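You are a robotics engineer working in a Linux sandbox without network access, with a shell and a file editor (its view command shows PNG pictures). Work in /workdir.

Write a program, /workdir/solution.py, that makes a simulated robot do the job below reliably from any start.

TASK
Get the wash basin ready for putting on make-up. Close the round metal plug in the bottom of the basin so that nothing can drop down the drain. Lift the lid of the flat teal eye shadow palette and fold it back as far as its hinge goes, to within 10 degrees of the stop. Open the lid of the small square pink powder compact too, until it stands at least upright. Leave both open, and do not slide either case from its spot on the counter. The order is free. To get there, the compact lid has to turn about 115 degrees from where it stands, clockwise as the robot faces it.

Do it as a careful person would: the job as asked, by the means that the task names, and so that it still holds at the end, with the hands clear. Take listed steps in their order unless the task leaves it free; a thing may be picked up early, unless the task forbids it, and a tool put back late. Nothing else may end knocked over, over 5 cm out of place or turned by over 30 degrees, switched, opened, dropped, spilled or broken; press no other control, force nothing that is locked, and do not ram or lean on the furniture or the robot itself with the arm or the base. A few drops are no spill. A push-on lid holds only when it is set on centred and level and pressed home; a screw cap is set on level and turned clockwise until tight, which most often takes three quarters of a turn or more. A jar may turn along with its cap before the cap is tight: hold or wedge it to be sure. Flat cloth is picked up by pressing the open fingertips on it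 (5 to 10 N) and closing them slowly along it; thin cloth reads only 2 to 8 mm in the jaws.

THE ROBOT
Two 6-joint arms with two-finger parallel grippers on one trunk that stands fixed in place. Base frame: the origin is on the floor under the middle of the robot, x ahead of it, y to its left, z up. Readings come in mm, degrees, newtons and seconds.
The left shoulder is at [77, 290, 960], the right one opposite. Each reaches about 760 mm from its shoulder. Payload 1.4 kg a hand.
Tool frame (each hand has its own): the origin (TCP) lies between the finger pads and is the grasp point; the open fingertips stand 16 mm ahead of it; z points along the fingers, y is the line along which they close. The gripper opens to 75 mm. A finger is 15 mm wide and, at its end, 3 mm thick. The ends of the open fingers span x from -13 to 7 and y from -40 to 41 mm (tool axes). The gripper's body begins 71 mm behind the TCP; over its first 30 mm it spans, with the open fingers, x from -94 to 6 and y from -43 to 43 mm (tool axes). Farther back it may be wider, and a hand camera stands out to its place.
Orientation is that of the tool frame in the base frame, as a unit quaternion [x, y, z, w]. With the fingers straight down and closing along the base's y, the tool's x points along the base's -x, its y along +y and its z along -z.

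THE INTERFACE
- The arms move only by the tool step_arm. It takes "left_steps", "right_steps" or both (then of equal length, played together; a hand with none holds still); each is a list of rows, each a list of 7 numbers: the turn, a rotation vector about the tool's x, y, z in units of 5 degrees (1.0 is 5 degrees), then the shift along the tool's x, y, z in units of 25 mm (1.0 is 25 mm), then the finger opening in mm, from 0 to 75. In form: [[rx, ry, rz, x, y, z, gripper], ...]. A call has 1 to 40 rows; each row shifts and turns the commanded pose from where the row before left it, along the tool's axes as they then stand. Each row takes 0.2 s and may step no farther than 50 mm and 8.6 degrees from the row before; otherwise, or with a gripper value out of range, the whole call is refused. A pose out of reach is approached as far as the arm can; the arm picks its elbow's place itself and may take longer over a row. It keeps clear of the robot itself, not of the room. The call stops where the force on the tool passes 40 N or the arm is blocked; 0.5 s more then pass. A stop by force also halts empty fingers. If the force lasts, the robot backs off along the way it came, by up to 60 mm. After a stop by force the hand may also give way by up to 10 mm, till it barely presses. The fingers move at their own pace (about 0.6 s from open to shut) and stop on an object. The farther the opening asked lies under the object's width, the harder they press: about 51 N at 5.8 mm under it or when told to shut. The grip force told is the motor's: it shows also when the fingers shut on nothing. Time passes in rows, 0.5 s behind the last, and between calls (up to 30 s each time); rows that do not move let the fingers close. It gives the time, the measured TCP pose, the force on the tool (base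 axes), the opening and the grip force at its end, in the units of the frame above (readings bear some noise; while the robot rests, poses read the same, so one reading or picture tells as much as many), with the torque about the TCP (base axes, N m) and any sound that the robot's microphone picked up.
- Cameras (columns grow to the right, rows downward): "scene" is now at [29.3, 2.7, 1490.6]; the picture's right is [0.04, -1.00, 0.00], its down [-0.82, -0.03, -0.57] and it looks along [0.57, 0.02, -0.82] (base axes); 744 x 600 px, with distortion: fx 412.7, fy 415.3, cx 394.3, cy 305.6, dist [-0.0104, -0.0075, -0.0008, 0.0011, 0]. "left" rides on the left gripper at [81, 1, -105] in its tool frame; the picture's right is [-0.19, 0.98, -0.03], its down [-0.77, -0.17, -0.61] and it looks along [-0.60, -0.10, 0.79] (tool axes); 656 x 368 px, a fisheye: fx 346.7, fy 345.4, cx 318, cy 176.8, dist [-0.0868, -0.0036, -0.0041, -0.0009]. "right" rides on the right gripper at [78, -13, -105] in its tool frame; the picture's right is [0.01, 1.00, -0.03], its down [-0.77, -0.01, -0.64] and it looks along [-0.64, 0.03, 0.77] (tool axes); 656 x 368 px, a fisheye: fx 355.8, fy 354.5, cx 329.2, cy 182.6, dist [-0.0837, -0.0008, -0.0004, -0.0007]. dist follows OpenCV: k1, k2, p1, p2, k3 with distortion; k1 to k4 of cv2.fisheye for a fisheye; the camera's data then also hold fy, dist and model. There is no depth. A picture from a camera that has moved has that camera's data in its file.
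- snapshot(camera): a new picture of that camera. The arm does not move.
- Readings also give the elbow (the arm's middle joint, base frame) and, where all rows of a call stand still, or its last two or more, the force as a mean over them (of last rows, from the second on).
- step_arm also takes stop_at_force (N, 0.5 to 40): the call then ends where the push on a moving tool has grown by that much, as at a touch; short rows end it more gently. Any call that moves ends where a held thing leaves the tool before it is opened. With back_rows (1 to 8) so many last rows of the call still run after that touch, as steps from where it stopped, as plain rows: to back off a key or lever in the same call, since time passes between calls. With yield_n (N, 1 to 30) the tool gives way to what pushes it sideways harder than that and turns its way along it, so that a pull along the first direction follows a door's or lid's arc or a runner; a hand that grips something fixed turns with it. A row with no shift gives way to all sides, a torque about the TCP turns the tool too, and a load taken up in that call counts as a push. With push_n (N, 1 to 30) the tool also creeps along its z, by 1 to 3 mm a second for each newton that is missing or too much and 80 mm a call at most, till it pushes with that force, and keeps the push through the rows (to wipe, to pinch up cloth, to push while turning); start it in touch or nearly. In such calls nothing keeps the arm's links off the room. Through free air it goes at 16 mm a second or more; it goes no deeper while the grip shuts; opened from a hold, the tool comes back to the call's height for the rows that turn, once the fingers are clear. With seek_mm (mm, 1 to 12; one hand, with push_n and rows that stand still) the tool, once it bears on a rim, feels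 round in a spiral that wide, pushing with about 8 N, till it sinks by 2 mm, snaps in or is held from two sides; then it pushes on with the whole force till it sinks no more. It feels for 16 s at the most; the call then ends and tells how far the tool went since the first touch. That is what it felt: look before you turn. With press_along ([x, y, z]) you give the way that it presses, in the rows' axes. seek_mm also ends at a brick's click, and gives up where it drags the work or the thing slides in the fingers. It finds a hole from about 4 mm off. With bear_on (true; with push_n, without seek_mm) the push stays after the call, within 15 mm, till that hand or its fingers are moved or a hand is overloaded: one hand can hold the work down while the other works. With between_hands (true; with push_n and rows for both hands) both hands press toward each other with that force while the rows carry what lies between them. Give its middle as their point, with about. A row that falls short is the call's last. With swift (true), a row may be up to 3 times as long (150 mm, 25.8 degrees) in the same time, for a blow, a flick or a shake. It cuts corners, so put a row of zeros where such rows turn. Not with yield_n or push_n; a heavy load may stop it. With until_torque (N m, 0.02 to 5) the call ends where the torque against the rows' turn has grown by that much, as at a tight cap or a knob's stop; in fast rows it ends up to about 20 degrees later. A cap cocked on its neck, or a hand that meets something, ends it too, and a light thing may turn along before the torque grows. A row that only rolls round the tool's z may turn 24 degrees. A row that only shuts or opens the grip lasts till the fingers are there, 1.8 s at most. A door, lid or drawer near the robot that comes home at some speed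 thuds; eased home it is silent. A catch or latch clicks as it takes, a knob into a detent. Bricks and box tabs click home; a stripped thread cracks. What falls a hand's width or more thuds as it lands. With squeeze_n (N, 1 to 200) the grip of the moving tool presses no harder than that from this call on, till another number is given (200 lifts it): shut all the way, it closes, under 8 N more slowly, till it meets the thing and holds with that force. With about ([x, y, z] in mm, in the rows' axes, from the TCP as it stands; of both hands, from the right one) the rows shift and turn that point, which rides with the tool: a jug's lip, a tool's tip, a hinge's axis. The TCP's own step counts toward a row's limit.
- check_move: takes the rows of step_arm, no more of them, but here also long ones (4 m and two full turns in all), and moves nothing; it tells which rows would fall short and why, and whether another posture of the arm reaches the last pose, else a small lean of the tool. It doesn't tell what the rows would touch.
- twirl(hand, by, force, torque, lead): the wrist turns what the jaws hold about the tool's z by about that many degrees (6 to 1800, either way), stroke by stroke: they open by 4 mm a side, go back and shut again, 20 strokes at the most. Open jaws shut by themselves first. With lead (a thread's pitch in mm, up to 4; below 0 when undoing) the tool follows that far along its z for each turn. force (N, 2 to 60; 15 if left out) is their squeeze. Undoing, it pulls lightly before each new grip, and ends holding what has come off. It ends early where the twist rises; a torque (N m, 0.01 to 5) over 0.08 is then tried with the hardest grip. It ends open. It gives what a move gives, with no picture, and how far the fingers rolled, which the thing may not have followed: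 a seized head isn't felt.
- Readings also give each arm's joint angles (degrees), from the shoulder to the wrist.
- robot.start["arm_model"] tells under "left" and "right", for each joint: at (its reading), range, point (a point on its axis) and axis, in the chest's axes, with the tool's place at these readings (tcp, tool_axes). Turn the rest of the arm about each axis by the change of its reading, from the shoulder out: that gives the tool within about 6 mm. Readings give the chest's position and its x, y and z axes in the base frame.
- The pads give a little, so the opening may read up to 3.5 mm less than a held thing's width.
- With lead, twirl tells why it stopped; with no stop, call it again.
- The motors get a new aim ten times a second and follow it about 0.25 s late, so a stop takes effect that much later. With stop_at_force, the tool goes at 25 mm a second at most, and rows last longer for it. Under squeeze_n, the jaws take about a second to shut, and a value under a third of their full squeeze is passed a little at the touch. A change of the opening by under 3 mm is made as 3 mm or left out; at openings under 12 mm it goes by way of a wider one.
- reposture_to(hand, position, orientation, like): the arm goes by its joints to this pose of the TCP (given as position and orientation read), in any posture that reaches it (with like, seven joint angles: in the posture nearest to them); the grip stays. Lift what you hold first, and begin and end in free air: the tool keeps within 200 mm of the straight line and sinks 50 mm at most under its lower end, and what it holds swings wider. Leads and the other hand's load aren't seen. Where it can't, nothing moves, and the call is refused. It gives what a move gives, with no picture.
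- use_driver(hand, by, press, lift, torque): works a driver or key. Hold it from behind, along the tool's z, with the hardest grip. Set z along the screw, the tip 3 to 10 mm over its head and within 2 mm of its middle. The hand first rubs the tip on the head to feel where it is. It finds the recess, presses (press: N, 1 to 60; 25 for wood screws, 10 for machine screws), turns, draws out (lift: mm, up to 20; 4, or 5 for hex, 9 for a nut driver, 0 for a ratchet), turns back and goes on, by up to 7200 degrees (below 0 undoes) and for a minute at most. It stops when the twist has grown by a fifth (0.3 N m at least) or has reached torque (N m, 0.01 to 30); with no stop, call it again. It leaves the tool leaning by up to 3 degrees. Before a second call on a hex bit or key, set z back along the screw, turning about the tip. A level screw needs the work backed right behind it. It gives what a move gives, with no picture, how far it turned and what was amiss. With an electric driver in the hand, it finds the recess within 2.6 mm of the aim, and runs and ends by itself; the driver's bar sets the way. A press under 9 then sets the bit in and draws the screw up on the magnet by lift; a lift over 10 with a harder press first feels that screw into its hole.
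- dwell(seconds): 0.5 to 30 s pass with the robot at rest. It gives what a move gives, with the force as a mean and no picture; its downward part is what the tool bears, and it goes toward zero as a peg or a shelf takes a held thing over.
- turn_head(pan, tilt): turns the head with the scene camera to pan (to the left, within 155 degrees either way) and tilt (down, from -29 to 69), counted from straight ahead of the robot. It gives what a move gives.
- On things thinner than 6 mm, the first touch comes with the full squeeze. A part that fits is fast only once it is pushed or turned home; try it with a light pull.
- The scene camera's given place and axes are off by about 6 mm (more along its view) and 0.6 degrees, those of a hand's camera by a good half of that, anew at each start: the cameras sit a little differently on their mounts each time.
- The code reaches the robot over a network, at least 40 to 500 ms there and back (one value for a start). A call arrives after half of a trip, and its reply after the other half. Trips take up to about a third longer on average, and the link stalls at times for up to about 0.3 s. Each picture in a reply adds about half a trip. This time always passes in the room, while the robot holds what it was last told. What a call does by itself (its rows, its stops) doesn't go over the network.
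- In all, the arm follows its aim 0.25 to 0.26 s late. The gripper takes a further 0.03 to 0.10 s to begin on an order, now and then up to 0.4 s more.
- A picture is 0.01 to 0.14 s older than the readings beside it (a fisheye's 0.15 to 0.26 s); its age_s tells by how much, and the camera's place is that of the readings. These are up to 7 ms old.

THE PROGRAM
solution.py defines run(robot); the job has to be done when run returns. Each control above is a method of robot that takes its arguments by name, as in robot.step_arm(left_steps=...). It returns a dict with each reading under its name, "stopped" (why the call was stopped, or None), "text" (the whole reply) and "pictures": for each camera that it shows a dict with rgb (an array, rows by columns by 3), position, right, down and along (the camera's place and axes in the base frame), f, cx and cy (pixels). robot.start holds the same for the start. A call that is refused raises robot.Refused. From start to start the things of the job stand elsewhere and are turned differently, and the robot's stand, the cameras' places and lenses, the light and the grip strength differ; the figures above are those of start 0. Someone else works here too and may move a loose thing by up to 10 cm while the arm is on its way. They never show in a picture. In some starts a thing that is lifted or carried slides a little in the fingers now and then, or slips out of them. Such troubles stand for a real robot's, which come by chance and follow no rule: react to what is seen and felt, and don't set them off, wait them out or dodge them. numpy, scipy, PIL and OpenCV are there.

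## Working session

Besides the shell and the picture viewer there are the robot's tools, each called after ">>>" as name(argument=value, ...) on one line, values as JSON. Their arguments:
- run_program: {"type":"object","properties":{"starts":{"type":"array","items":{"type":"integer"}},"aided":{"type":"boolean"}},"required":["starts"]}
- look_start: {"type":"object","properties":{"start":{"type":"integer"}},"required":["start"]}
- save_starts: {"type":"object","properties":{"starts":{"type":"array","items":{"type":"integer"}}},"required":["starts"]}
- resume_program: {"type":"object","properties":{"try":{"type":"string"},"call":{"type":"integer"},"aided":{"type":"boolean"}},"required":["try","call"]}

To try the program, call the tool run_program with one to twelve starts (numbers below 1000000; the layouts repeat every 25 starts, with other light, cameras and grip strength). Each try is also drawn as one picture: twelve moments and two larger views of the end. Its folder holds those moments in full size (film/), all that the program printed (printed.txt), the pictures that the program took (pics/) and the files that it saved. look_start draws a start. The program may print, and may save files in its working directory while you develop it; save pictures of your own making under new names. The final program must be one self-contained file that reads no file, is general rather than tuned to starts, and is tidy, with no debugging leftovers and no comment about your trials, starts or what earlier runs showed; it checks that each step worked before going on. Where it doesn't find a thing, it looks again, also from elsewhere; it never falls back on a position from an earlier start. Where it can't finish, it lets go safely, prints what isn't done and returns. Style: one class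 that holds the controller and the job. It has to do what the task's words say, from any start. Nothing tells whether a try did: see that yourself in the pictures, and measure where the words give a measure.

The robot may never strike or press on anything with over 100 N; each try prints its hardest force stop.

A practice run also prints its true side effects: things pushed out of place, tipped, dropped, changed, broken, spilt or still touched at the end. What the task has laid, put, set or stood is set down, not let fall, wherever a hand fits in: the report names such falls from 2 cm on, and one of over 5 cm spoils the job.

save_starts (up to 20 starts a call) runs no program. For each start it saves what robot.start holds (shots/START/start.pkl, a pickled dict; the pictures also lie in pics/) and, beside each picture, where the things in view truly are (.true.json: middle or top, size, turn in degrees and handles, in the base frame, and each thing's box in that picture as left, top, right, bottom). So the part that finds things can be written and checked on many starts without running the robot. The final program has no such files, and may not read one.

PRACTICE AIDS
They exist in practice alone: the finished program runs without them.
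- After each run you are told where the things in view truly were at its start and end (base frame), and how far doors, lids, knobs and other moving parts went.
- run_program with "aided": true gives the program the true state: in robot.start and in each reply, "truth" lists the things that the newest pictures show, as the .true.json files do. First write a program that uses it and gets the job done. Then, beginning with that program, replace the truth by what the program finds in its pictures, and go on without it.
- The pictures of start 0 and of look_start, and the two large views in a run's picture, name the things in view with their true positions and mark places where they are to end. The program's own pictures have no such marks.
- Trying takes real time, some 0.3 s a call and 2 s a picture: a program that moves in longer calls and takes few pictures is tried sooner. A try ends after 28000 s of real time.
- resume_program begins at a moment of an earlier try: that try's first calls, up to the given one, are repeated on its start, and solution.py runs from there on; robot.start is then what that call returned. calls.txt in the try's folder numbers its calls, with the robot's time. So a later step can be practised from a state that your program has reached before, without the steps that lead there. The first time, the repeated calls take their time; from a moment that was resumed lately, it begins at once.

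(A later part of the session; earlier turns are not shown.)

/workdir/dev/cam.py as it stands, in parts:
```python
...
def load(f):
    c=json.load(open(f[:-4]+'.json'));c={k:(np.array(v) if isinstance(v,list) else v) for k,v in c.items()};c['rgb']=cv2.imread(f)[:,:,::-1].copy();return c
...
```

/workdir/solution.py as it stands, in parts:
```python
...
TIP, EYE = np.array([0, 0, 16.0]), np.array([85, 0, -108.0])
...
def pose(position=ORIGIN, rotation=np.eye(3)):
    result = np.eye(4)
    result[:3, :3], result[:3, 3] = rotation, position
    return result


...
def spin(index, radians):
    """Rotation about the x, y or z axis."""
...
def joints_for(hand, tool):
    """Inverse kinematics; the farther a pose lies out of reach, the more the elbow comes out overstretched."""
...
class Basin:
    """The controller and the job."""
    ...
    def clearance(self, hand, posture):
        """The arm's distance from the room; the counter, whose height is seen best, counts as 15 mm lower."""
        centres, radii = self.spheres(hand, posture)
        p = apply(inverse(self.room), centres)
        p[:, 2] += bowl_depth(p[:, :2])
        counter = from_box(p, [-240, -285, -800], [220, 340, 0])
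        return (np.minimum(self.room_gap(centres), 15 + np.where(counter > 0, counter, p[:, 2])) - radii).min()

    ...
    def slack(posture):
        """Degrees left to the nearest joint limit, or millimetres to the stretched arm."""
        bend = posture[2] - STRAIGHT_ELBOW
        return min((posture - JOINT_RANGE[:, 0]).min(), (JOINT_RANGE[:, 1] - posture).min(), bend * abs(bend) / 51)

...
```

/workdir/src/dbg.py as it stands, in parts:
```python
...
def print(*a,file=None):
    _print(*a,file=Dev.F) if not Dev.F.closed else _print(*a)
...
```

```bash
cd /workdir; cat src/f_plug.py src/g_run.py
```

```text
    # ---- the plug

    def pointing(self, points):
        """The hand and the turn of its tool that suit pressing down best; each arm reads the point differently."""
        best = (-np.inf, None, None)
        for lean, hand, azimuth, roll in product(range(15, 61, 5), HANDS, range(-90, 91, 15), range(-180, 180, 10)):
            rotation = spin(2, np.radians(azimuth)) @ spin(1, np.radians(180 - lean)) @ spin(2, np.radians(roll))
            score = -0.4 * lean - 0.6 * np.degrees(np.arccos(rotation[2] @ unit(EYE - TIP)))
            if score + 95 > best[0]:
                shifts = (ORIGIN, 40 * Z, 20 * Z - 70 * rotation[:, 2])
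                postures = [joints_for(hand, pose(points[hand] - rotation @ TIP + shift, rotation)) for shift in shifts]
                slack = min(self.slack(q) for q in postures)
                if slack > 3:
                    gap = min(self.clearance(hand, q) for q in postures)
                    score += 1.5 * min(slack, 35) + min(gap, 40) + 2 * min(0, gap - 30)
                    best = max(best, (score, hand, rotation), key=lambda item: item[0])
        if best[1] is None:
            raise RuntimeError("the plug is out of reach")
        return best[1:]

    def press_down(self, hand, target, force):
        """Lowers the fingertips over a pose until they touch, presses and lifts them. Returns the level they got to."""
        self.settle(hand, pose(40 * Z) @ target, tries=3)
        for height in range(24, -41, -8):
            self.settle(hand, pose(height * Z) @ target, tries=1, mm=4)
            if apply(self.tool(hand), TIP)[2] > apply(target, TIP)[2] + height + 11:
                break
        self.move(hand, *[self.loaded(hand, self.tool(hand), -force * Z)] * 2, mm=5)
        level = apply(self.tool(hand), TIP)[2]
        self.move(hand, self.tool(hand), pose(45 * Z) @ self.tool(hand), mm=12)
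        return level

    def sight_plug(self, hand, rotation, centre, doubt):
        """Brings the shut fingers over the plug and returns its middle. In doubt, its size tells how far off it is."""
        self.travel(OTHER[hand], PARKED)
        self.opening[hand] = 0.0
        for height, back in ((50, 90), (20, 70)):
            self.travel(hand, self.posture(hand, pose(centre + height * Z, rotation) @ pose(-back * Z - TIP)))
            plug = fit_plug(self.look(hand), centre)
            if plug.clearness < 0.7:
                raise RuntimeError(f"the {hand} camera doesn't make out the plug")
            eye = self.seen.camera[:3, 3]
            centre = eye + (plug.centre - eye) / plug.scale ** doubt
        return centre

    def close_plug(self):
        """Presses on the plug with shut fingertips until the head's camera sees that it has gone all the way down."""
        centre = self.room[:3, 3] - PLUG_DEPTH * Z
        centres, cap, drops = dict.fromkeys(HANDS, centre), centre + PLUG_TRAVEL * Z, [0]
        for _ in range(4):
            hand, rotation = self.pointing(centres)
            centres[hand] = centre = self.sight_plug(hand, rotation, centres[hand], doubt=0.4)
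            if self.slack(joints_for(hand, pose(centre, rotation) @ pose(-TIP))) > 3:
                break
        for force in (7, 12, 18, 26):
            if len(drops) > 1:
                centre = self.sight_plug(hand, rotation, centre, doubt=0)
            centre[2] = self.press_down(hand, pose(centre, rotation) @ pose(-TIP), force)
            self.move(hand, self.aside(hand, self.aim[hand] @ pose(-80 * Z)))
            self.travel(hand, PARKED)
            drops.append(cap_drop(self.first_view, self.look("scene"), cap))
            if drops[-1] > PLUG_TRAVEL - 1.2 or PLUG_TRAVEL / 2 < drops[-1] < drops[-2] + 0.7:
                return
        raise RuntimeError("the plug doesn't stay down")

    # ---- turning the palette

    def pushing_rotations(self, case, step):
        """Turns of the tool, in the base frame, with the fingers slanting down toward a case."""
        angles = list(product(range(-30, 31, step), range(120, 161, 4), range(-90, 91, 15)))
        toward = axes(Z, case.frame[:3, 3] - shoulder(self.nearer_hand(case)))
        return toward @ Rotation.from_euler("ZYZ", angles, degrees=True).as_matrix()

    def turning_plan(self, case, spot, degrees, ease):
        """The cost and the first of up to three pushes that turn the palette by an angle and keep it on its spot."""
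        def stray(before, frame):
            left = apply(inverse(self.room) @ frame, corners)[:, 1]
            out, way = np.linalg.norm(frame[:2, 3] - [spot[:2], before[:2, 3]], axis=1)
            crowding = max(0, left.max() - SIDE_WALL) + 2 * max(0, BOWL_SIDE + 30 - left.mean())
            return 0.2 * way + max(0, out - 18) ** 2 / 8 + crowding

        def risk(push):  # instead of turning, the palette may slide along with the fingers and into the bowl
            slid = apply(inverse(self.room) @ case.frame, apply(push.motion, push.point) - push.point)
            return 4 * max(0, BOWL_SIDE + 22 - slid[1])

        corners = np.r_[CASE_SIZE[case.kind], 0] * case.scale / 2 * list(product((-1, 1), (-1, 1), [0]))
        away = unit((spot - shoulder(self.nearer_hand(case)))[:2])
        angles = [angle for angle in np.linspace(0, degrees, 7) if abs(angle) >= 10]
        pushes, plans = [push for angle in angles for push in rim_pushes(case, angle)], []
        for push, point in product(pushes, self.slipped):
            push.cost += 30 * (np.linalg.norm(push.point - point) < 8)
        for plan in (plan for count in (1, 2, 3) for plan in product(pushes, repeat=count)):
            if abs(sum(push.degrees for push in plan) - degrees) < 0.1:
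                frames = list(accumulate([case.frame] + [push.motion for push in plan], np.matmul))
                offset = frames[-1][:2, 3] - spot[:2]
                cost = risk(plan[0]) + sum(map(stray, frames, frames[1:])) + sum(push.cost for push in plan)
                plans.append((cost + 0.4 * np.linalg.norm(offset) + max(0, offset @ away), plan, frames))
        best = (np.inf, None)
        for cost, plan, frames in sorted(plans, key=lambda item: item[0]):
            for push, *ends in zip(plan, frames, frames[1:]):
                for frame in ends:
                    if cost < min(best[0], 120):
                        place, side = apply(frame, push.point)[:2], frame[:2, :3] @ push.outward
                        cost += 0.4 * max(0, 15 - ease(*(place / 8).round() * 8, *(side * 2.5).round()))
            if cost < min(best[0], 120):
                best = cost, plan[0]
        return best

    def shove(self, case, angles):
        """Makes the first push toward the easiest of these turns. Returns the palette and the turn's sense."""
        @cache
        def ease(x, y, *side):
            poke = SimpleNamespace(point=LID_TOP * Z, outward=unit([*side, 0]), pivot=ORIGIN, degrees=0)
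            grips = side_pushes(poke, self.pushing_rotations(case, 30))
            return self.best_grip(pose([x, y, spot[2]]), grips, [hand]).score

        hand, spot = self.nearer_hand(case), self.homes.get(case.kind, case).frame[:3, 3]
        plans = [self.turning_plan(case, spot, angle, ease) for angle in angles]
        _, push = min(plans, key=lambda plan: plan[0], default=(0, None))
        if push is None:
            return case, 0
        grips = side_pushes(push, case.frame[:3, :3].T @ self.pushing_rotations(case, 15))
        grip = self.best_grip(case.frame, grips, [hand])
        frame = self.approach(case, grip).frame
        for tool in (grip.frame, *grip.later):
            self.settle(hand, frame @ tool, tries=2, within=3, mm=4)
        self.move(hand, *[pose(height * Z) @ self.tool(hand) for height in (0, 45)], mm=8)
        self.withdraw(hand)
        self.travel(hand, PARKED)
        turned = self.spot_again(case)
        if twist(inverse(case.frame) @ turned.frame)[2] / push.degrees < 0.3:
            self.slipped.append(push.point)
        return turned, np.sign(push.degrees)

    def swivel(self, case):
        """Turns the palette on its spot until the jaws can get across it. Returns it as it then lies."""
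        def score(frame):
            return self.best_grip(frame, grips, [self.nearer_hand(case)]).score

        grips, spot, senses = self.lifting_grips(case), self.homes.get(case.kind, case).frame[:3, 3], (1, -1)
        for count in range(11):
            if not any(senses) or score(case.frame) > -8 - 1.5 * count:
                break
            home = pose(spot, case.frame[:3, :3])
            goals = [max((score(home @ turn(Z, sense * angle)) - angle, sense * (angle + 4))
                         for angle in range(10, 91, 5)) for sense in senses]
            case, *senses = self.shove(case, [angle for worth, angle in goals if worth > -100])
        return case

    def swivel_back(self, kind):
        """Turns a palette that has stayed shut back to the way it lay."""
        case = self.inspect(kind)
        for _ in range(10):
            angle = twist(inverse(case.frame) @ self.homes[kind].frame)[2]
            if abs(angle) < 10:
                return
            case, sense = self.shove(case, [angle])
            if not sense:
                break
        raise RuntimeError("the fingers don't get it round")

    # ---- the job

    def pick_up(self, kind):
        """Lifts a shut case. Returns the grip for setting it down again and its spot as that arm reads it."""
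        case = self.inspect(kind)
        grips = self.lifting_grips(case)
        if kind == "palette" and self.best_grip(case.frame, grips, [self.nearer_hand(case)]).score < -22:
            corners = self.corner_grips(case)
            if self.tries_left and self.best_grip(case.frame, corners, [self.nearer_hand(case)]).score > -40:
                grips = corners
            else:
                case = self.swivel(case)
        home = self.off_wall(self.homes.get(kind, case)).frame
        lifting, setting = max(([self.best_grip(case.frame, grips, [hand]),
                                 self.best_grip(home, self.setting_grips(case), [hand])] for hand in HANDS),
                               key=lambda pair: pair[0].score + pair[1].score)
        if setting.score == -np.inf:
            raise RuntimeError("no hand could set it down open")
        spot = self.take(case, lifting)
        self.lift(lifting.hand)
        return setting, spot @ inverse(case.frame) @ home

    def straighten(self, case, grip, error):
        """Lifts the open case by its lid and sets it on its spot anew."""
        self.take(case, grip)
        spot = self.carried(grip.hand).frame @ nudge(0.8 * np.r_[error[:3, 3], twist(error)])
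        self.lift(grip.hand, 20 + STOP - case.lid)
        self.review(grip.hand, swing=30)
        self.set_down(grip.hand, spot, case.lid + TIPPED / 2)

    def spread(self, hand, stroke):
        """Parts and shuts the fingers; the lower tip presses down in place while the upper one makes the stroke."""
        start = self.aim[hand]
        for share in np.linspace(0, 1, 7):
            self.opening[hand] = share * np.linalg.norm(stroke)
            self.move(hand, self.loaded(hand, pose(share / 2 * stroke) @ start, -2 * Z), mm=5)
        self.opening[hand] = 0.0
        self.move(hand, *[pose(stroke / 2) @ start] * 3, mm=8)

    def fold_back(self, case):
        """Turns the half-open lid farther back, with the fingers between it and the base."""
        grip = self.best_grip(case.frame, self.folding_grips(case))
        case, hand = self.approach(case, grip), grip.hand
        if grip.stroke is None:
            for tool in grip.later:
                self.settle(hand, case.frame @ tool, tries=2, within=2, mm=4)
        else:
            self.spread(hand, case.frame[:3, :3] @ grip.stroke)
        self.exits[hand] = unit(EYE - TIP) + 0.7 * lid_swing(case, STOP / 2)[:3, 1] @ grip.frame[:3, :3]
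        self.withdraw(hand)
        self.grip(hand, 50)
        self.lids[case.kind] = self.track(hand, with_lid(case, STOP - 2), 1.5 * NEAR, least=0, any_lid=True).lid

    def open_case(self, kind):
        for attempt in range(6):
            if self.lids.get(kind, 0) < NEARLY_SHUT:
                setting, spot = self.pick_up(kind)
                self.open_in_hands(setting)
                self.set_down(setting.hand, spot, setting.lid)
            home = self.off_wall(self.homes[kind])
            case = self.from_above(changed(home, lid=self.lids[kind]))
            error, self.lids[kind] = inverse(case.frame) @ home.frame, case.lid
            astray = max(np.linalg.norm(error[:2, 3]), abs(twist(error)[2]))
            if case.lid < NEARLY_SHUT:
                continue
            grip = self.best_grip(case.frame, [face_grip(case, *place, case.lid) for place in self.lid_places(case)])
            if astray > 14 + attempt and grip.score > -60:
                self.straighten(case, grip, error)
            elif astray > 22:
                raise RuntimeError("it stands off its spot")
            elif case.lid < OPEN_ENOUGH[kind]:
                self.fold_back(case)
            else:
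                return
        raise RuntimeError("it doesn't stay wide open on its spot")

    def lay_down(self, hand):
        """Lays a case that can't be opened on its spot, else in the bowl, in whatever way the hand can."""
        held = self.held[hand]
        home = self.homes[held.kind].frame
        bowl = [apply(self.room, [-22, y, 15 - bowl_depth([-22, y])]) for y in (0, -70, -110, -140)]
        places = [home] + [pose(point, home[:3, :3]) for point in bowl]
        tilts, yaws = (0, 180, 60, -60, 120, -120), sorted(range(-180, 180, 15), key=abs)
        for dip, place, tilt, yaw, lean in product((0, 45, -45), places, tilts, yaws, (0, 15, -15)):
            frame = place @ turn(Z, yaw) @ turn(Y, dip) @ turn(X, tilt + lean)
            frame[2, 3] += place[2, 3] + 10 - case_spheres(changed(held, frame=frame))[:, 2].min()
            postures = [joints_for(hand, pose(height * Z) @ frame @ inverse(held.frame)) for height in (0, 50)]
            if all(self.slack(q) > 6 and self.clearance(hand, q) > 15 for q in postures):
                return self.set_down(hand, frame, held.lid)
        raise RuntimeError(f"there is no place to lay the {held.kind} down")

    def clear_hands(self):
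        """Lets go and parks the arms. Of two hands that hold a case, the one on the lid lays it down."""
        order = {hand: 1 + (held.grip.part != "base") for hand, held in self.held.items()}
        for hand in sorted(HANDS, key=lambda side: order.get(side, 0)):
            if list(self.held) == [hand]:
                self.lay_down(hand)
            self.release(hand)
            self.travel(hand, PARKED)

    def give_up(self, reason):
        """Ends the present step without further tries."""
        self.tries_left = 0
        raise ValueError(reason)

    def attempt(self, name, step, *arguments):
        """Tries a step up to three times and leaves the hands clear. Tells whether it is done."""
        self.tries_left = 3
        while self.tries_left:
            self.tries_left -= 1
            try:
                try:
                    step(*arguments)
                finally:
                    self.clear_hands()
                return True
            except Exception as trouble:
                print(f"{'Trying again' if self.tries_left else 'Not done'}: {name}, as {trouble}.")
        return False

    def work(self):
        if self.attempt("finding the plug and the cases, and so the whole job", self.survey):
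            self.attempt("closing the plug", self.close_plug)
            for kind in ("compact", "palette"):
                self.attempt(f"opening the {kind}", self.open_case, kind)
            if "palette" in self.homes and self.lids.get("palette", 0) < NEARLY_SHUT:
                self.attempt("putting the shut palette straight", self.swivel_back, "palette")


def run(robot):
    Basin(robot).work()
```

```bash
cd /workdir; cat src/a_head.py; cat src/d_job.py
```

```text
"""Closes the basin's plug and opens the eye shadow palette and the powder compact.

Lengths are in mm, angles in degrees, poses are 4 x 4 matrices. A case's frame lies in the middle
of its underside: x along the hinge, y toward the tab, z up.
"""
from functools import cache
from itertools import accumulate, product
from types import SimpleNamespace

import cv2
import numpy as np
from scipy.optimize import least_squares
from scipy.spatial.transform import Rotation

X, Y, Z = np.eye(3)
ORIGIN = np.zeros(3)

# The robot.
HANDS = ("left", "right")
OTHER = {"left": "right", "right": "left"}
MIRROR = {"left": -1, "right": 1}
JOINT_RANGE = np.array([[-148, 173], [-88, 118], [2, 175], [-88, 88], [2, 178], [-118, 118]], float)
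STRAIGHT_ELBOW = 13.8
JOINT_PLAY = np.array([0.17, 0.75, 0.18, 0.1, 0.06, 0.15])  # half the dead band that friction makes
JOINT_STIFFNESS = np.array([80, 80, 80, 10, 10, 10]) * 1000.0  # N mm per radian
MOST_LEAD = np.array([1.8, 2.6, 3, 2.8, 2, 2])
PARKED = np.array([12, -32, 97, 10, 70, 0.0])
TIP, EYE = np.array([0, 0, 16.0]), np.array([85, 0, -108.0])
# Spheres (x, y, z, radius) round the gripper's body, the wrist and the camera, in the tool frame.
HAND_SPHERES = np.array([[x, y, z, 14] for x, z in ((-76, -72), (-8, -48), (-16, -76)) for y in (-46, 46)]
                        + [[-44, 0, -122, 32], [-44, 0, -166, 42], [42, 0, -112, 16], [*EYE, 22]], float)
FINGER_SPHERES = np.array([[x, y, z, r] for x, z, r in ((-3, 2, 14), (-22, -32, 24)) for y in (-38, 38)], float)
SHUT_FINGERS = np.array([[x, y * (3 + back / 10), 16 - back]
                         for back in range(0, 40, 2) for x in (6, -5 - 0.92 * back) for y in (-1, 1)])
FINGER_SHAPE = np.array([[6, 0, 16], [-5, 0, 16], [-85, 0, -71], [6, 0, -71.0]])
BODY_CORNERS = np.array([[6, -43, -71], [6, 43, -71.0]])
WRIST_TO_TOOL = np.array([[0, 0, 1, 166.3], [0, 1, 0, 0], [-1, 0, 0, -44], [0, 0, 0, 1]])

# The cases at their nominal size.
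CASE_SIZE = {"palette": (130, 70), "compact": (60, 55)}
SHADED_RIM = {"palette": 1.033, "compact": 1.0}  # from afar, the dark sides hardly count to the size
BASE_TOP, HINGE_HEIGHT, LID_TOP, TAB_LENGTH = 11, 11.7, 19, 3
NEARLY_SHUT, AJAR, STOP = 18, 60, 115  # angles of a lid
OPEN_ENOUGH = {"palette": 108, "compact": 94}
TIPPED = 4  # how far an open case leans back as it is set down
TIGHT = 73.2  # from this span on, the open jaws go over a case only when they are square to it
DRAG_RADIUS = 50  # how far from the palette's middle the counter's friction acts

# How far a case's place, turn and lid may be from where they are expected.
FAR = np.diag([15, 15, 15, 4, 4, 4, 5])
NEAR = np.diag([4, 4, 4, 1.5, 1.5, 1.5, 1.5])
AT_REST = np.diag([4, 4, 4, 0.5, 0.5, 0.7, 1.5])
ON_COUNTER = np.diag([12, 12, 0, 0, 0, 6, 5])

# The wash stand.
USUAL_COUNTER_HEIGHT, PLUG_DEPTH, PLUG_TRAVEL, FLANGE_RADIUS, CAP_RADIUS = 800, 113, 14, 28.3, 17.9
BOWL_MIDDLE, BOWL_RIM = np.array([[-22, 10], [155, 225]])  # from the plug; the half axes
BOWL_SIDE, SIDE_WALL = 210, 346  # to the left of the plug


# ---- geometry

def changed(thing, **news):
    return SimpleNamespace(**{**vars(thing), **news})


def unit(v):
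    return np.asarray(v, float) / np.linalg.norm(v, axis=-1, keepdims=True)


def pose(position=ORIGIN, rotation=np.eye(3)):
    result = np.eye(4)
    result[:3, :3], result[:3, 3] = rotation, position
    return result


def turn(axis, degrees, about=ORIGIN):
    rotation = Rotation.from_rotvec(unit(axis) * np.radians(degrees)).as_matrix()
    return pose(about - rotation @ about, rotation)


def axes(z, x):
    """Rotation with this z axis and an x axis as near as can be to the one given."""
    z = unit(z)
    x = unit(x - z * (x @ z))
    return np.column_stack([x, np.cross(z, x), z])


def apply(frame, points):
    return np.asarray(points, float) @ frame[:3, :3].T + frame[:3, 3]


def inverse(frame):
    return pose(-frame[:3, :3].T @ frame[:3, 3], frame[:3, :3].T)


def twist(frame):
    """The rotation vector of a pose, in degrees."""
    return np.degrees(Rotation.from_matrix(frame[:3, :3]).as_rotvec())


def nudge(x, about=ORIGIN):
    """Pose that turns by the rotation vector x[3:6] about a point and shifts by x[:3]."""
    rotation = Rotation.from_rotvec(np.radians(x[3:6])).as_matrix()
    return pose(x[:3] + about - rotation @ about, rotation)


def spin(index, radians):
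    """Rotation about the x, y or z axis."""
    c, s = np.cos(radians), np.sin(radians)
    i, j = (index + 1) % 3, (index + 2) % 3
    result = np.eye(3)
    result[i, i], result[j, j], result[j, i], result[i, j] = c, c, s, -s
    return result


def from_box(points, low, high):
    return np.linalg.norm(np.maximum(0, np.maximum(np.subtract(low, points), points - high)), axis=-1)


def sphere_gap(first, second):
    return (np.linalg.norm(first[0][:, None] - second[0], axis=-1) - first[1][:, None] - second[1]).min()


# ---- the arms

def shoulder(hand):
    return np.array([60, -300 * MIRROR[hand], 960.0])


def chain(hand, joints):
    """Forward kinematics: the tool's pose, and a point on and the axis of each joint."""
    s, q = MIRROR[hand], np.radians(joints)
    links = (([0, 0, 0], 2, s, 0), ([20, 0, 0], 1, 1, 0), ([0, 0, 264], 1, 1, np.pi / 2),
             ([245, 0, 60], 1, 1, 0), ([74, 0, 0], 2, -s, np.pi / 2), ([0, 0, 0], 0, s, 0))
    point, rotation, points, directions = shoulder(hand), np.eye(3), [], []
    for angle, (offset, index, sign, zero) in zip(q, links):
        point = point + rotation @ offset
        points.append(point)
        directions.append(sign * rotation[:, index])
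        rotation = rotation @ spin(index, sign * (angle - zero))
    return pose(point, rotation) @ WRIST_TO_TOOL, np.array(points), np.array(directions)


def joints_for(hand, tool):
    """Inverse kinematics; the farther a pose lies out of reach, the more the elbow comes out overstretched."""
    s, wrist = MIRROR[hand], tool @ inverse(WRIST_TO_TOOL)
    w = wrist[:3, 3] - shoulder(hand)
    yaw = np.arctan2(w[1], w[0])
    local = spin(2, -yaw) @ wrist[:3, :3]
    pitch, swing = np.arctan2(-local[2, 0], local[0, 0]), np.arcsin(np.clip(local[1, 0], -1, 1))
    rest = (spin(1, pitch) @ spin(2, swing)).T @ local
    out, up = np.hypot(w[0], w[1]) - 20 - 74 * np.cos(pitch), w[2] + 74 * np.sin(pitch)
    upper, fore = 264, np.hypot(245, 60)
    cosine = (out ** 2 + up ** 2 - upper ** 2 - fore ** 2) / (2 * upper * fore)
    bend = np.arccos(max(cosine, -1)) if cosine < 1 else -min(np.arccosh(cosine), 1.5)
    lift = np.arctan2(out, up) - np.arctan2(fore * np.sin(bend), upper + fore * np.cos(bend))
    elbow = bend + np.arctan2(60, 245)
    return np.degrees([s * yaw, lift, elbow, pitch - lift - elbow + np.pi / 2, np.pi / 2 - s * swing,
                       s * np.arctan2(rest[2, 1], rest[1, 1])])


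def jacobian(hand, joints, point):
    """Motion of a tool point (mm per radian) and turn of the tool, for each joint."""
    tool, points, directions = chain(hand, joints)
    return np.vstack([np.cross(directions, apply(tool, point) - points).T, directions.T])


    # ---- finding things

    def spot(self, kind):
        """Finds a shut case with the head's camera, turning the head and the arms aside if need be."""
        for attempt, pan in enumerate((None, 15, 45, -15)):
            if pan is not None:
                self.state.update(self.robot.turn_head(pan=pan, tilt=52))
            if attempt > 1:
                self.follow({hand: self.sweep(hand, PARKED - [0, 0, 8 * attempt, 0, 0, 0]) for hand in HANDS})
            view = self.look("scene")
            case = spot_case(view, kind, USUAL_COUNTER_HEIGHT)
            if case is not None:
                return changed(case, tab=tab_evidence(view, case))
        raise RuntimeError(f"the {kind} is nowhere to be seen")

    def spot_again(self, case):
        """Finds the shut palette after it has turned by less than a right angle."""
        found = self.spot(case.kind)
        return changed(found, frame=found.frame @ turn(Z, 180 * (found.frame[:3, 1] @ case.frame[:3, 1] < 0)))

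    def survey(self):
        """Sets the room's frame: over the plug on the counter's level, x toward the taps."""
        self.calibrate()
        palette, compact = (self.spot(kind).frame[:3, 3] for kind in CASE_SIZE)
        view = self.first_view = self.seen
        plug, clearness = spot_plug(view, (palette + compact) / 2 - PLUG_DEPTH * Z, 230)
        if clearness < 0.025:
            raise RuntimeError("the plug is nowhere to be seen")
        heading = edge_heading(view, plug + PLUG_DEPTH * Z)
        turns = [spin(2, heading + quarter * np.pi / 2) for quarter in range(4)]
        self.room = pose(plug + PLUG_DEPTH * Z, max(turns, key=lambda r: r[:, 1] @ (palette - compact)))
        self.bottle_front = max(20, apply(inverse(self.room), compact)[0] + 55)

    def calibrate(self):
        """Raises the hands and finds how their cameras sit, from the fingertips against changing backgrounds."""
        views = {hand: [] for hand in HANDS}
        for swing in (60, 45, 30, 15, 0):
            roll = (0.5, -0.5, 0)[self.tries_left] * swing
            self.follow({hand: self.sweep(hand, PARKED + [0, 0, 0, swing, 0, roll]) for hand in HANDS})
            for hand in HANDS:
                views[hand].append(self.look(hand))
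        for hand, (*others, view) in views.items():
            light = np.percentile([each.rgb.max(-1) for each in (*others, view)], 75, axis=0)
            given = inverse(self.tool(hand)) @ view.camera
            found = fit_mount(view, light, given)
            if np.linalg.norm(twist(inverse(given) @ found)) > 0.7:
                raise RuntimeError(f"the {hand} camera doesn't make out its fingertips")
            self.mount[hand] = found

    def track(self, name, case, spread, least=0.18, any_lid=False):
        """The case as a new picture shows it; the columns of spread are the changes that are to be expected."""
        view = self.look(name)
        rough = match_case(view, case, spread, any_lid) if case.lid or any_lid or spread.max() > 5 else case
        fit = fit_case(view, rough, np.clip(spread, -5, 5), (5, 3, 3) if rough.lid else (12, 6, 4, 3))
        if fit.support < 0.7 and rough is case:
            other = fit_case(view, match_case(view, case, 2 * spread), spread, (8, 4, 3))
            fit = other if other.miss < fit.miss - 0.15 else fit
        if fit.support < least:
            raise RuntimeError(f"the {name} camera has lost the {case.kind}")
        return fit

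    @staticmethod
    def nearer_hand(case):
        return min(HANDS, key=lambda hand: np.linalg.norm(case.frame[:3, 3] - shoulder(hand)))

    def inspect(self, kind):
        """Finds a case and, from close by, the side that bears its tab."""
        case = self.spot(kind)
        centre = apply(case.frame, LID_TOP * Z)
        hand = self.nearer_hand(case)
        postures, tab = self.viewpoints(hand, centre), case.tab
        for _ in range(4):
            if not postures:
                break
            self.travel(hand, postures[0])
            close = self.track(hand, case, FAR, least=0.5)
            tab = tab + tab_evidence(self.seen, close)
            if np.diff(np.sort(tab))[-1] > 0.12:
                break
            eyes = [apply(chain(hand, q)[0], EYE) for q in postures]
            postures = [q for q, eye in zip(postures, eyes) if np.linalg.norm(eye - eyes[0]) > 50]
        self.travel(hand, PARKED)
        if np.linalg.norm(self.spot(kind).frame[:3, 3] - case.frame[:3, 3]) > 5:
            raise RuntimeError(f"the {kind} has been moved")
        return changed(case, frame=case.frame @ turn(Z, 90 * np.argmax(tab)))

    def off_wall(self, case):
        """The case shifted by as little as its lid needs to fold back beside the wall."""
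        lid = apply(lid_swing(case, STOP), rounded_box(*CASE_SIZE[case.kind], HINGE_HEIGHT, LID_TOP) * case.scale)
        excess = max(0, apply(inverse(self.room) @ case.frame, lid)[:, 1].max() - SIDE_WALL)
        return changed(case, frame=pose(-excess * self.room[:3, 1]) @ case.frame)

    def from_above(self, case):
        """The case where the head's camera sees it on the counter, with the arms out of the way."""
        for hand in HANDS:
            self.travel(hand, PARKED)
        return self.track("scene", case, ON_COUNTER, least=0.15, any_lid=True)
```

```bash
cd /workdir; cat src/dbg.py; cat src/mk; grep -n "def fit_plug" -A45 src/b_view.py; head -60 runs/115_start303/printed.txt | cut -c1-260
```

```text
import pickle,time,traceback
np.set_printoptions(precision=1,suppress=True,linewidth=200)
_print=print
def print(*a,file=None):
    _print(*a,file=Dev.F) if not Dev.F.closed else _print(*a)
class Spy:
    def __init__(s,r): s.r=r;s.start=r.start;s.Refused=r.Refused;s.n=0;s.truth={};s.first={};s.note(r.start)
    def note(s,res):
        for t in res.get('truth',[]) or []:
            n=t['name']
            if n=='compact lid': n='plid' if np.linalg.norm(np.subtract(t['handles'][0],t['pivot']))>65 else 'clid'
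            s.truth[n]=dict(t,n=s.n);s.first.setdefault(n,t)
    def __getattr__(s,k):
        def f(**a):
            res=getattr(s.r,k)(**a);s.n+=1;s.note(res)
            for l in res['text'].split('\n'):
                if k!='snapshot' and l.strip() and not l.startswith(('left_','right_','time_s','chest','head','stops so')) and 'allow a turn' not in l: print(s.n,'TEXT',l[:150])
            return res
        return f
class Dev(Basin):
    F=open('track.txt','w');LOG=[];VIEWS=[];MARKS={}
    def follow(s,paths,**k):
        r=Basin.follow(s,paths,**k)
        for h in paths: s.LOG.append(dict(n=s.robot.n,t=s.state['time_s'],h=h,aim=s.aim[h],tool=s.tool(h),q=s.joints(h),lag=s.lag(h),g=s.width(h),stop=r))
        return r
    def look(s,name):
        v=Basin.look(s,name)
        s.VIEWS.append(dict(v.__dict__,name=name,rgb=v.rgb.astype(np.uint8),n=s.robot.n,truth=dict(s.robot.truth),tools={h:s.tool(h) for h in HANDS},widths={h:s.width(h) for h in HANDS}))
        return v
    def track(s,h,case,*a,**k):
        try: f=Basin.track(s,h,case,*a,**k)
        finally: s.VIEWS[-1]['guess']=vars(case)
        s.VIEWS[-1]['fit']=vars(f);T=inverse(f.frame)@(s.tool(h) if h in HANDS else case.frame@pose(-TIP));y=T[:3,1]*np.sign(T[np.argmax(np.abs(T[:3,1])),1]);t=s.robot.truth.get(f.kind[0]+'lid',{})
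        print(s.robot.n,h[0],f'sup {f.support:.2f} k{f.scale:.3f} L{f.lid:.0f}',apply(T,TIP),'y',np.degrees(y).round().astype(int),h in HANDS and s.width(h),t.get('now'),file=s.F)
        return f
    def take(s,case,grip,*a,**k):
        T=getattr(grip,'frame',np.eye(4));print('TAKE',case.kind,getattr(grip,'hand',0),apply(T,TIP),T[:3,2]*100,'score',np.round(grip.score))
        return Basin.take(s,case,grip,*a,**k)
    def set_down(s,h,home,stance):
        s.mark('down%d'%s.robot.n,args=(h,home,stance));k=s.held[h].kind
        Basin.set_down(s,h,home,stance);print('DOWN',k,round(stance))
    def where(s,k):
        t=s.robot.truth.get(k[0]+'lid');t0=s.robot.first.get(k[0]+'lid')
        if not t: return ''
        c=[np.add(x['pivot'],np.cross(Z,x['axis'])*CASE_SIZE[k][1]/2) for x in (t0,t)]
        return 'true %.0f off %s yaw %.0f'%(t['now'],(c[1]-c[0]).round(),np.degrees(np.arctan2(np.cross(t0['axis'],t['axis'])[2],np.dot(t0['axis'],t['axis']))))
    def from_above(s,case):
        f=Basin.from_above(s,case);e=inverse(case.frame)@f.frame
        print('SEEN',f.kind,'lid %.0f'%f.lid,(f.frame-case.frame)[:2,3].round(),twist(e)[2].round(),s.where(f.kind));return f
    def misplacement(s,held,stance):
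        r=Basin.misplacement(s,held,stance);h=s.homes[held.kind];o=s.off_wall(h);v=s.VIEWS[-1];e=inverse(v['guess']['frame'])@v['fit']['frame']
        print('CHECK',held.kind,'sup %.2f'%v['fit']['support'],(v['fit']['frame']-v['guess']['frame']+o.frame-h.frame)[:2,3].round(),twist(e)[2].round(),'fix' if np.linalg.norm(r)>=8 else '',s.where(held.kind),s.robot.n-s.robot.truth[held.kind[0]+'lid']['n']);return r
    def turning_plan(s,case,spot,deg,ease):
        h=s.homes.get(case.kind,case).frame;r=Basin.turning_plan(s,case,spot,deg,ease)
        print('AT',(case.frame-h)[:2,3].round(),twist(inverse(h)@case.frame)[2].round(),s.where(case.kind))
        if r[1]: f=case.frame@r[1].motion;print('  PLAN',deg,'cost %.0f'%r[0],r[1].point[:2].round(),'to',(f-h)[:2,3].round(),twist(inverse(h)@f)[2].round())
        return r
    def approach(s,case,grip,*a):
        if hasattr(grip,'stroke'): print('  WAY',apply(grip.frame,TIP),grip.frame[:3,2]*100,grip.stroke,'score %.0f'%grip.score)
        return Basin.approach(s,case,grip,*a)
    def fold_back(s,case):
        s.mark('spread%d'%s.robot.n,args=(case,));print('SPREAD');Basin.fold_back(s,case)
    def open_in_hands(s,setting):
        s.mark('up%d'%s.robot.n,args=(setting,));print('SETTING',setting.place,setting.lid,round(setting.score));return Basin.open_in_hands(s,setting)
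    def survey(s):
        Basin.survey(s)
        if 'tip-out tray' in s.robot.truth: e=inverse(s.true_room())@s.room;print('ROOM',e[:3,3],twist(e)[2].round(1))
        s.mark('plug')
    def press_down(s,h,target,force):
        r=Basin.press_down(s,h,target,force);print('PRESS',h,force,'aim',apply(target,TIP),'level %.0f'%r);return r
    def open_case(s,kind):
        s.mark(kind);return Basin.open_case(s,kind)
    def mark(s,tag,**extra):
        print('MARK',tag,s.robot.n,s.state['time_s'])
        s.MARKS[tag]=(s.state['time_s'],pickle.dumps(dict({k:v for k,v in s.__dict__.items() if k not in('robot','state','seen')},**extra)))
    def true_room(s):
        T=s.robot.truth;o=np.array(T['basin stopper']['centre'],float);v=np.array(T['tip-out tray']['axis'],float);v=unit(v*np.sign(v[1]))
        return pose(o+97*Z,np.column_stack([np.cross(v,Z),v,Z]))
    def tell(s,*names):
        print('     true',*[' '.join(f'{k} {t[k]}' for k in('centre','now','yaw','tilt') if k in t)+' |' for t in(s.robot.truth.get(n,{}) for n in names)])
def run(robot):
    b=Dev(Spy(robot))
    if 'RESUME' in globals(): b.__dict__.update(pickle.loads(RESUME))
    try: job(b)
    except Exception: print(''.join(l for l in traceback.format_exc().splitlines(True)[-9:] if '^^' not in l))
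    pickle.dump(dict(log=b.LOG,marks=b.MARKS),open('log.pkl','wb'));pickle.dump(b.VIEWS,open('views.pkl','wb'));b.F.close();print(' '*3000)
_drop=cap_drop
def cap_drop(*a):
    r=_drop(*a);print('DROP',r);return r
def _pinch(s,grip,width,out=0):
    r=Basin.pinch(s,grip,width,out)
    if out or abs(r-width)>1.2: print('PINCH',grip.hand[0],grip.part,'exp %.1f got %.1f out %.1f'%(width,r,out))
    return r
def _free(s,h,out):
    print('FREE',h,out,'%.1f'%deepest_finger(s.held[h]));Basin.free_lid(s,h,out);print(' now %.1f'%deepest_finger(s.held[h]))
def _sight(s,h,r,c,doubt):
    o=Basin.sight_plug(s,h,r,c,doubt);print('SIGHT',h,o,o-c,'slack %.0f'%s.slack(joints_for(h,pose(o,r)@pose(-TIP))));return o
Dev.pinch=_pinch;Dev.free_lid=_free;Dev.sight_plug=_sight
#!/bin/sh
# mk job [run mark]
cd /workdir; python src/final.py /tmp/final.py; cat /tmp/final.py src/dbg.py dev/$1.py > solution.py
[ -n "$2" ] && python - $2 $3 <<'P'
import sys,glob,pickle
d=glob.glob('/workdir/runs/%s*'%sys.argv[1])[0]
t,s=pickle.load(open(d+'/log.pkl','rb'))['marks'][sys.argv[2]]
open('/workdir/solution.py','a').write('\nRESUME=%r\nFROM=%r\n'%(s,sys.argv[2]))
print(d,'call',[l.split()[0] for l in open(d+'/calls.txt') if l.split()[0].isdigit() and abs(float(l.split()[1])-t)<.06])
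P
python dev/lint.py solution.py; exit 0
287:def fit_plug(view, guess):
288-    """The middle of the drain's flange on the level guessed, its seeming size, and how clearly it shows."""
289-    guess = spot_plug(view, guess, 70)[0]
290-    light, places = plan_view(view, np.log(view.rgb[..., 2] + 12), guess, 75, 0.5)
291-    light = cv2.GaussianBlur(light, (0, 0), 1)
292-    slope = cv2.Scharr(light, -1, 1, 0) + 1j * cv2.Scharr(light, -1, 0, 1)
293-    grain = slope ** 2 / (np.abs(slope) ** 2 + 0.2)
294-    offsets = np.tensordot([0.5j, 0.5], np.mgrid[-70:71, -70:71], 1)
295-
296-    def rim(radius):
297-        ring = np.maximum(0, 1 - np.abs(np.abs(offsets) - radius) / 0.75)
298-        kernel = ring / ring.sum() * np.exp(2j * np.angle(offsets))
299-        return sum(cv2.filter2D(np.float32(part(grain)), -1, np.float32(part(kernel))) for part in (np.real, np.imag))
300-
301-    eye, best = view.camera[:3, 3], SimpleNamespace(clearness=-np.inf)
302-    for scale in np.arange(0.88, 1.15, 0.02):
303-        flange = np.where(np.linalg.norm(places - guess, axis=-1) < 38, rim(FLANGE_RADIUS * scale), 0)
304-        centre = places.reshape(-1, 3)[flange.argmax()]
305-        for height in (0, 3, 7, 11, 13, 15):
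306-            gain = 1 / (1 - scale * height / (eye[2] - guess[2]))
307-            near = np.linalg.norm((places - eye - gain * (centre - eye))[..., :2], axis=-1) < 1.2
308-            clearness = flange.max() + rim(CAP_RADIUS * scale * gain)[near].max(initial=0)
309-            if clearness > best.clearness:
310-                best = SimpleNamespace(clearness=clearness, centre=centre, scale=scale)
311-    return best
312-
313-
314-def cap_drop(before, after, cap):
315-    """How far the plug's cap, which the first view shows at this point, has gone down in the second."""
316-    def patch(view, drop):
317-        blue = cv2.GaussianBlur(view.rgb[..., 2], (0, 0), 0.6)
318-        light, places = plan_view(view, np.log(blue + 12), cap - drop * Z, 14, 1)
319-        return light[np.linalg.norm((places - cap)[..., :2], axis=-1) < 14]
320-
321-    return max(np.arange(-3, 20, 0.5), key=lambda drop: np.corrcoef(patch(before, 0), patch(after, drop))[0, 1])
322-
323-
324-def edge_heading(view, centre):
325-    """The direction, up to quarter turns, of the level edges round a point, in radians."""
326-    light, places = plan_view(view, np.log(view.rgb.mean(-1) + 12), centre, 380, 2.5)
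327-    light = cv2.GaussianBlur(light, (0, 0), 1.2)
328-    slope = cv2.Scharr(light, -1, 1, 0) + 1j * cv2.Scharr(light, -1, 0, 1)
329-    keep = (places[..., 0] > 290) & (np.linalg.norm(places - centre, axis=-1) < 380) & (np.abs(slope) > 0.5)
330-    slope, flat = slope[keep], (places[keep] - centre) @ [1, 1j, 0]
331-    headings, scores = np.radians(np.arange(0, 180, 0.5)), []
332-    for heading in headings:
                                                                                                                                                                                                                                                                    
```

```bash
cd /workdir; head -50 runs/115_start303/track.txt | cut -c1-220; echo; head -30 runs/114_start303/track.txt | cut -c1-200; ls runs | grep -E "_start(3|103|203|28|303)$"; grep -h "SIGHT\|ROOM" runs/115_*/track.txt | cut -c1-120
```

```text
ROOM [-17.3   3.2   8. ] -0.1
MARK plug 17 9.2
SIGHT right [721.3 -34.4 672.6] [ 47.5  -5.5 -14.4] slack -31
SIGHT left [719.  -39.1 684.6] [ 45.2 -10.1  -2.4] slack -39
SIGHT right [751.1 -54.7 661.2] [ 29.8 -20.3 -11.4] slack -16
Trying again: closing the plug, as the plug is out of reach.
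SIGHT right [723.3 -35.8 672.1] [ 49.5  -6.8 -14.9] slack -32
SIGHT left [717.6 -41.3 681.6] [ 43.8 -12.4  -5.4] slack -39
SIGHT right [747.  -55.  655.9] [ 23.7 -19.2 -16.2] slack -14
Trying again: closing the plug, as the right camera doesn't make out the plug.
SIGHT right [722.3 -34.3 672.2] [ 48.4  -5.3 -14.8] slack -32
SIGHT left [713.9 -37.7 689.6] [40.1 -8.8  2.6] slack -34
SIGHT left [693.5 -58.  699.5] [-20.4 -20.3   9.9] slack 16
74 TEXT the left wrist leant on something, up to 14 N
74 TEXT stopped in row 15 (left hand): the arm was blocked (hand on something outside); the commanded pose is now the measured one
75 TEXT the left wrist leant on something, up to 10 N
PRESS left 7 aim [693.5 -58.  699.5] level 728
DROP 5.5
SIGHT left [688.5 -21.  727.8] [-5. 37.  0.] slack 28
91 TEXT the left wrist leant on something, up to 5 N
Not done: closing the plug, as the left arm is in something's way.
MARK compact 94 246.7
97 r sup 0.93 k1.040 L0 [37.4 48.2 96.4] y [ 41 -40   0] 75.1 -0.0
TAKE compact right [0.  0.  7.8] [   0.    0. -100.] score 23.0
101 r sup 0.93 k1.040 L0 [ 2.1 16.4 78.8] y [57  0  0] 75.1 -0.0
103 r sup 0.91 k1.040 L0 [ 0.3 -0.2 69. ] y [57  0  0] 75.1 -0.0
106 r sup 0.91 k1.040 L0 [-1.6 -0.3 44.1] y [57  0  0] 75.1 -0.0
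110 r sup 0.91 k1.040 L0 [-1.1 -1.  32.1] y [57  0  0] 75.1 -0.0
114 r sup 0.90 k1.040 L0 [-0.5 -1.7  6.4] y [57  0  0] 75.1 -0.0
PINCH r lid exp 62.4 got 63.6 out 0.0
117 r sup 0.76 k1.060 L0 [ 0.2 -0.2  9.1] y [57  0  1] 62.6 -0.0
MARK up119 119 289.8
SETTING (0, 55, -1) 103 13
121 r sup 0.75 k1.060 L0 [-0.  -0.   9.7] y [57  0  0] 62.6 0.0
123 r sup 0.88 k1.060 L0 [-0.1  0.5 10.2] y [57  0  0] 62.6 -0.0
TAKE compact left [-18.   -0.    5.6] [-55.9   1.   82.9] score 21.0
125 l sup 0.88 k1.060 L0 [ 47.   -8.3 -64.6] y [ 2 57  0] 74.8 -0.0
127 l sup 0.84 k1.060 L0 [ 31.4  -1.7 -43.7] y [ 1 57 -1] 74.8 -0.0
129 l sup 0.85 k1.060 L0 [  2.3  -1.1 -29.9] y [ 0 57 -1] 74.8 -0.0
131 l sup 0.84 k1.060 L0 [-17.8  -0.3 -17.4] y [ 0 57 -1] 74.8 -0.0
135 l sup 0.81 k1.060 L0 [-18.9   2.5   5.7] y [ 0 57 -1] 74.8 -0.0
138 l sup 0.77 k1.060 L0 [-19.2   0.2   6.1] y [ 0 57 -1] 57.5 -0.0
141 l sup 0.86 k1.060 L0 [-19.   -0.1   6.1] y [-1 57 -1] 57.5 -0.0
144 l sup 0.89 k1.060 L0 [-18.8   0.    5.9] y [-1 57 -1] 57.5 -0.0
TAKE compact right [ 0.   1.7 14. ] [-29.2  -3.3 -95.6] score 37.0
146 r sup 0.95 k1.060 L0 [28.6  5.1 90.4] y [-4 57  0] 74.8 -0.0
148 r sup 0.96 k1.060 L0 [29.7  5.  71. ] y [ 0 57 -2] 74.8 -0.0
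150 r sup 0.95 k1.060 L0 [12.2  1.  52.2] y [ 0 57 -2] 74.8 -0.0
153 r sup 0.93 k1.060 L0 [-0.4  1.9 36.4] y [ 0 57 -2] 74.8 -0.0
156 r sup 0.95 k1.060 L0 [ 0.1  0.8 14.2] y [ 0 57 -2] 74.8 -0.0

ROOM [-17.3   3.2   8. ] -0.1
MARK plug 17 9.3
NOREACH right [721.3 -34.8 712.1] [ 55.4  14.8 -81.9] [ 18.9 112.  -23.1  56.2  92.2  93.2] ['press_down', 'press_down', 'settle']
Trying again: closing the plug, as a pose is out of reach.
NOREACH right [721.9 -34.2 712.1] [ 55.4  14.8 -81.9] [ 18.9 112.2 -23.6  56.4  92.2  93.2] ['press_down', 'press_down', 'settle']
Trying again: closing the plug, as a pose is out of reach.
NOREACH right [721.8 -34.8 712.1] [ 55.4  14.8 -81.9] [ 18.9 112.2 -23.4  56.3  92.2  93.2] ['press_down', 'press_down', 'settle']
Not done: closing the plug, as a pose is out of reach.
MARK compact 40 76.9
43 r sup 0.92 k1.039 L0 [39.3 47.2 96.8] y [ 41 -40   0] 75.1 -0.0
TAKE compact right [0.  0.  7.7] [   0.    0. -100.] score 23.0
47 r sup 0.92 k1.039 L0 [ 4.2 15.9 80.9] y [57  1  1] 75.1 -0.0
49 r sup 0.91 k1.039 L0 [-0.4 -0.2 69.2] y [57  0  0] 75.1 -0.0
51 r sup 0.90 k1.039 L0 [-0.5 -1.7 49.6] y [57  0  0] 75.1 -0.0
53 r sup 0.91 k1.039 L0 [-0.3 -3.2 34.7] y [57  0  0] 75.1 -0.0
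56 r sup 0.92 k1.039 L0 [-0.2 -4.2  8. ] y [57  0  0] 75.1 -0.0
58 r sup 0.91 k1.039 L0 [-1.  -1.7  7.2] y [57  0  0] 75.1 -0.0
61 r sup 0.72 k1.055 L0 [ 0.2 -0.7 10.2] y [57  0  1] 62.6 -0.0
MARK up63 63 115.4
SETTING (0, 60, -1) 103 13
65 r sup 0.76 k1.055 L0 [-0.  -0.4 10.8] y [57  0  0] 62.6 0.0
67 r sup 0.88 k1.055 L0 [-0.1  0.2 11.4] y [57  0  0] 62.6 -0.0
TAKE compact left [-18.  -0.   7.] [-29.2   1.2  95.6] score 17.0
69 l sup 0.87 k1.055 L0 [ 37.   -7.7 -64.4] y [ 3 57  0] 75.1 -0.0
71 l sup 0.82 k1.055 L0 [ 17.4  -4.6 -49.7] y [ 0 57  0] 75.1 -0.0
73 l sup 0.80 k1.055 L0 [ -1.6  -1.1 -31.2] y [ 0 57 -1] 75.1 -0.0
77 l sup 0.84 k1.055 L0 [-18.9   0.1 -17.4] y [ 1 57 -2] 75.1 -0.0
81 l sup 0.82 k1.055 L0 [-20.2   3.7   7.9] y [ 0 57 -1] 75.1 -0.0
85 l sup 0.81 k1.055 L0 [-16.6  -2.3   8.8] y [-5 57  0] 75.1 -0.0
88 l sup 0.73 k1.055 L0 [-16.5  -0.3   9.5] y [-5 57  0] 58.8 -0.0
024_start3
044_start3
076_start3
077_start3
078_start3
079_start3
083_start28
092_start103
103_start103
106_start203
112_start303
114_start303
115_start303
ROOM [ -6.3 -13.2   3. ] -0.3
SIGHT right [ 585.8 -120.5  688.9] [12.   5.   1.9] slack 33
ROOM [ 5.5 17.6 -8. ] -0.7
SIGHT left [704.2 194.7 701.1] [  6.5 -17.3  14.1] slack 3
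SIGHT left [700.  194.6 707.9] [-4.2 -0.1  6.8] slack 27
ROOM [-17.3   3.2   8. ] -0.1
SIGHT right [721.3 -34.4 672.6] [ 47.5  -5.5 -14.4] slack -31
SIGHT left [719.  -39.1 684.6] [ 45.2 -10.1  -2.4] slack -39
SIGHT right [751.1 -54.7 661.2] [ 29.8 -20.3 -11.4] slack -16
SIGHT right [723.3 -35.8 672.1] [ 49.5  -6.8 -14.9] slack -32
SIGHT left [717.6 -41.3 681.6] [ 43.8 -12.4  -5.4] slack -39
SIGHT right [747.  -55.  655.9] [ 23.7 -19.2 -16.2] slack -14
SIGHT right [722.3 -34.3 672.2] [ 48.4  -5.3 -14.8] slack -32
SIGHT left [713.9 -37.7 689.6] [40.1 -8.8  2.6] slack -34
SIGHT left [693.5 -58.  699.5] [-20.4 -20.3   9.9] slack 16
SIGHT left [688.5 -21.  727.8] [-5. 37.  0.] slack 28
ROOM [1.9 7.4 1. ] 0.4
SIGHT left [626.    2.8 683.3] [-7.1  3.2 -3.7] slack 12
ROOM [-5.2  7.7 -1. ] 0.1
SIGHT left [590.2 -48.1 699.4] [ -3.9 -17.2  12.4] slack 16
ROOM [-5.5 -4.4 -9. ] -0.1
SIGHT left [619.7 -35.1 708.5] [ 18.7 -24.7  21.5] slack -8
SIGHT left [618.1 -22.9 704.9] [-1.6 12.2 -3.5] slack 43
ROOM [ 10.2 -11.9   1. ] -0.2
SIGHT right [ 631.1 -113.1  680.8] [-2.9 11.4 -6.2] slack 19
ROOM [ 5.2  7.1 -7. ] 0.4
SIGHT right [576.2 -73.8 689.7] [ -8.5 -15.2   2.7] slack 49
ROOM [ 2.  -3.8 -2. ] -0.2
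SIGHT left [495.6 397.2 687.6] [ 4.5 10.   0.6] slack 54
ROOM [ 2.8  6.  -7. ] -0.5
SIGHT left [550.6 -20.4 692.1] [-7.8  0.6  5.1] slack 45
ROOM [8.1 3.6 7. ] -0.7
SIGHT left [611.6 -23.3 692.5] [-6.6 -5.   5.5] slack 11
ROOM [-5.7 -3.5  8. ] -0.2
SIGHT right [551.2 -88.6 677.5] [ -0.3 -15.5  -9.5] slack 45
```

```bash
cd /workdir; for r in 106_start203 103_start103 092_start103 083_start28 079_start3; do echo $r; grep -h "ROOM\|PRESS\|DROP" runs/$r/track.txt | cut -c1-120; done; grep -n "def bowl_depth" -A10 src/*.py
cat > /tmp/t1.py <<'E'
import pickle,sys,time
sys.path.insert(0,'/workdir')
from solution import *
np.set_printoptions(precision=1,suppress=True,linewidth=200)
b=Basin.__new__(Basin)
b.__dict__.update(pickle.loads(pickle.load(open('/workdir/runs/115_start303/log.pkl','rb'))['marks']['plug'][1]))
room=b.room.copy();print(room)
for hand,p in (('right',np.array([721.3,-34.4,672.6])),('left',np.array([719,-39,684.6]))):
    b.room=pose(p+113*Z,room[:3,:3])
    res=[]
    for lean,az,roll in product(range(30,71,5),range(-60,61,10),range(-180,180,10)):
        R=spin(2,np.radians(az))@spin(1,np.radians(180-lean))@spin(2,np.radians(roll))
        q=joints_for(hand,pose(p-R@TIP,R));s=b.slack(q)
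        if s>-25: res.append((s,b.clearance(hand,q),lean,az,roll))
    res=np.array(res)
    for lo in (-20,-10,-5,0,5,10):
        r=res[res[:,0]>lo]
        if len(r): print(hand,lo,r[r[:,1].argmax()])
E
python /tmp/t1.py
```

```text
106_start203
ROOM [-3.2  2.1  8. ] -0.1
PRESS right 7 aim [715.  -37.1 674.3] level 700
DROP 15.0
103_start103
ROOM [-14.1  15.1   8. ] -0.1
092_start103
ROOM [-12.6  15.1   8. ] 0.4
PRESS right 7 aim [693.7 -23.6 702.2] level 707
DROP 15.0
083_start28
ROOM [-7.4  8.1  8. ] 0.4
PRESS right 7 aim [715.9 -31.6 675.2] level 702
DROP 15.0
079_start3
ROOM [-8.4  8.5  8. ] -0.1
src/b_ways.py:5:def bowl_depth(places):
src/b_ways.py-6-    """How far at the least the bowl lies below the counter at places that are counted from the plug."""
src/b_ways.py-7-    return PLUG_DEPTH * np.maximum(0, 1 - (((places - BOWL_MIDDLE) / (BOWL_RIM - 25)) ** 2).sum(-1)) ** 0.75
src/b_ways.py-8-
src/b_ways.py-9-
src/b_ways.py-10-def case_spheres(case):
src/b_ways.py-11-    """Spheres (x, y, z, radius) that cover a case."""
src/b_ways.py-12-    x, y = np.divide(CASE_SIZE[case.kind], 2) - 12
src/b_ways.py-13-    base = np.array(list(product(np.linspace(-x, x, 4), (-y, y), [10]))) * case.scale
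src/b_ways.py-14-    return np.c_[apply(case.frame, np.vstack([base, apply(lid_swing(case, case.lid), base)])), np.full(16, 18)]
src/b_ways.py-15-
[[  1.    0.1   0.  673.9]
 [ -0.1   1.    0.  -28.9]
 [  0.    0.    1.  800. ]
 [  0.    0.    0.    1. ]]
right -20 [-4.7 -4.7 45.  10.  80. ]
right -10 [-4.7 -4.7 45.  10.  80. ]
right -5 [-4.7 -4.7 45.  10.  80. ]
right 0 [  3.5  -5.3  50.   40.  -70. ]
right 5 [ 7.  -8.2 50.  10.  80. ]
right 10 [ 12.3 -12.7  55.   30.  -70. ]
left -20 [ -8.2 -26.9  60.  -50.   60. ]
left -10 [ -8.2 -26.9  60.  -50.   60. ]
left -5 [ -5.  -34.2  60.  -50.   70. ]
left 0 [  0.4 -38.   65.  -50.   70. ]
left 5 [  5.4 -63.6  70.  -40.   70. ]
```

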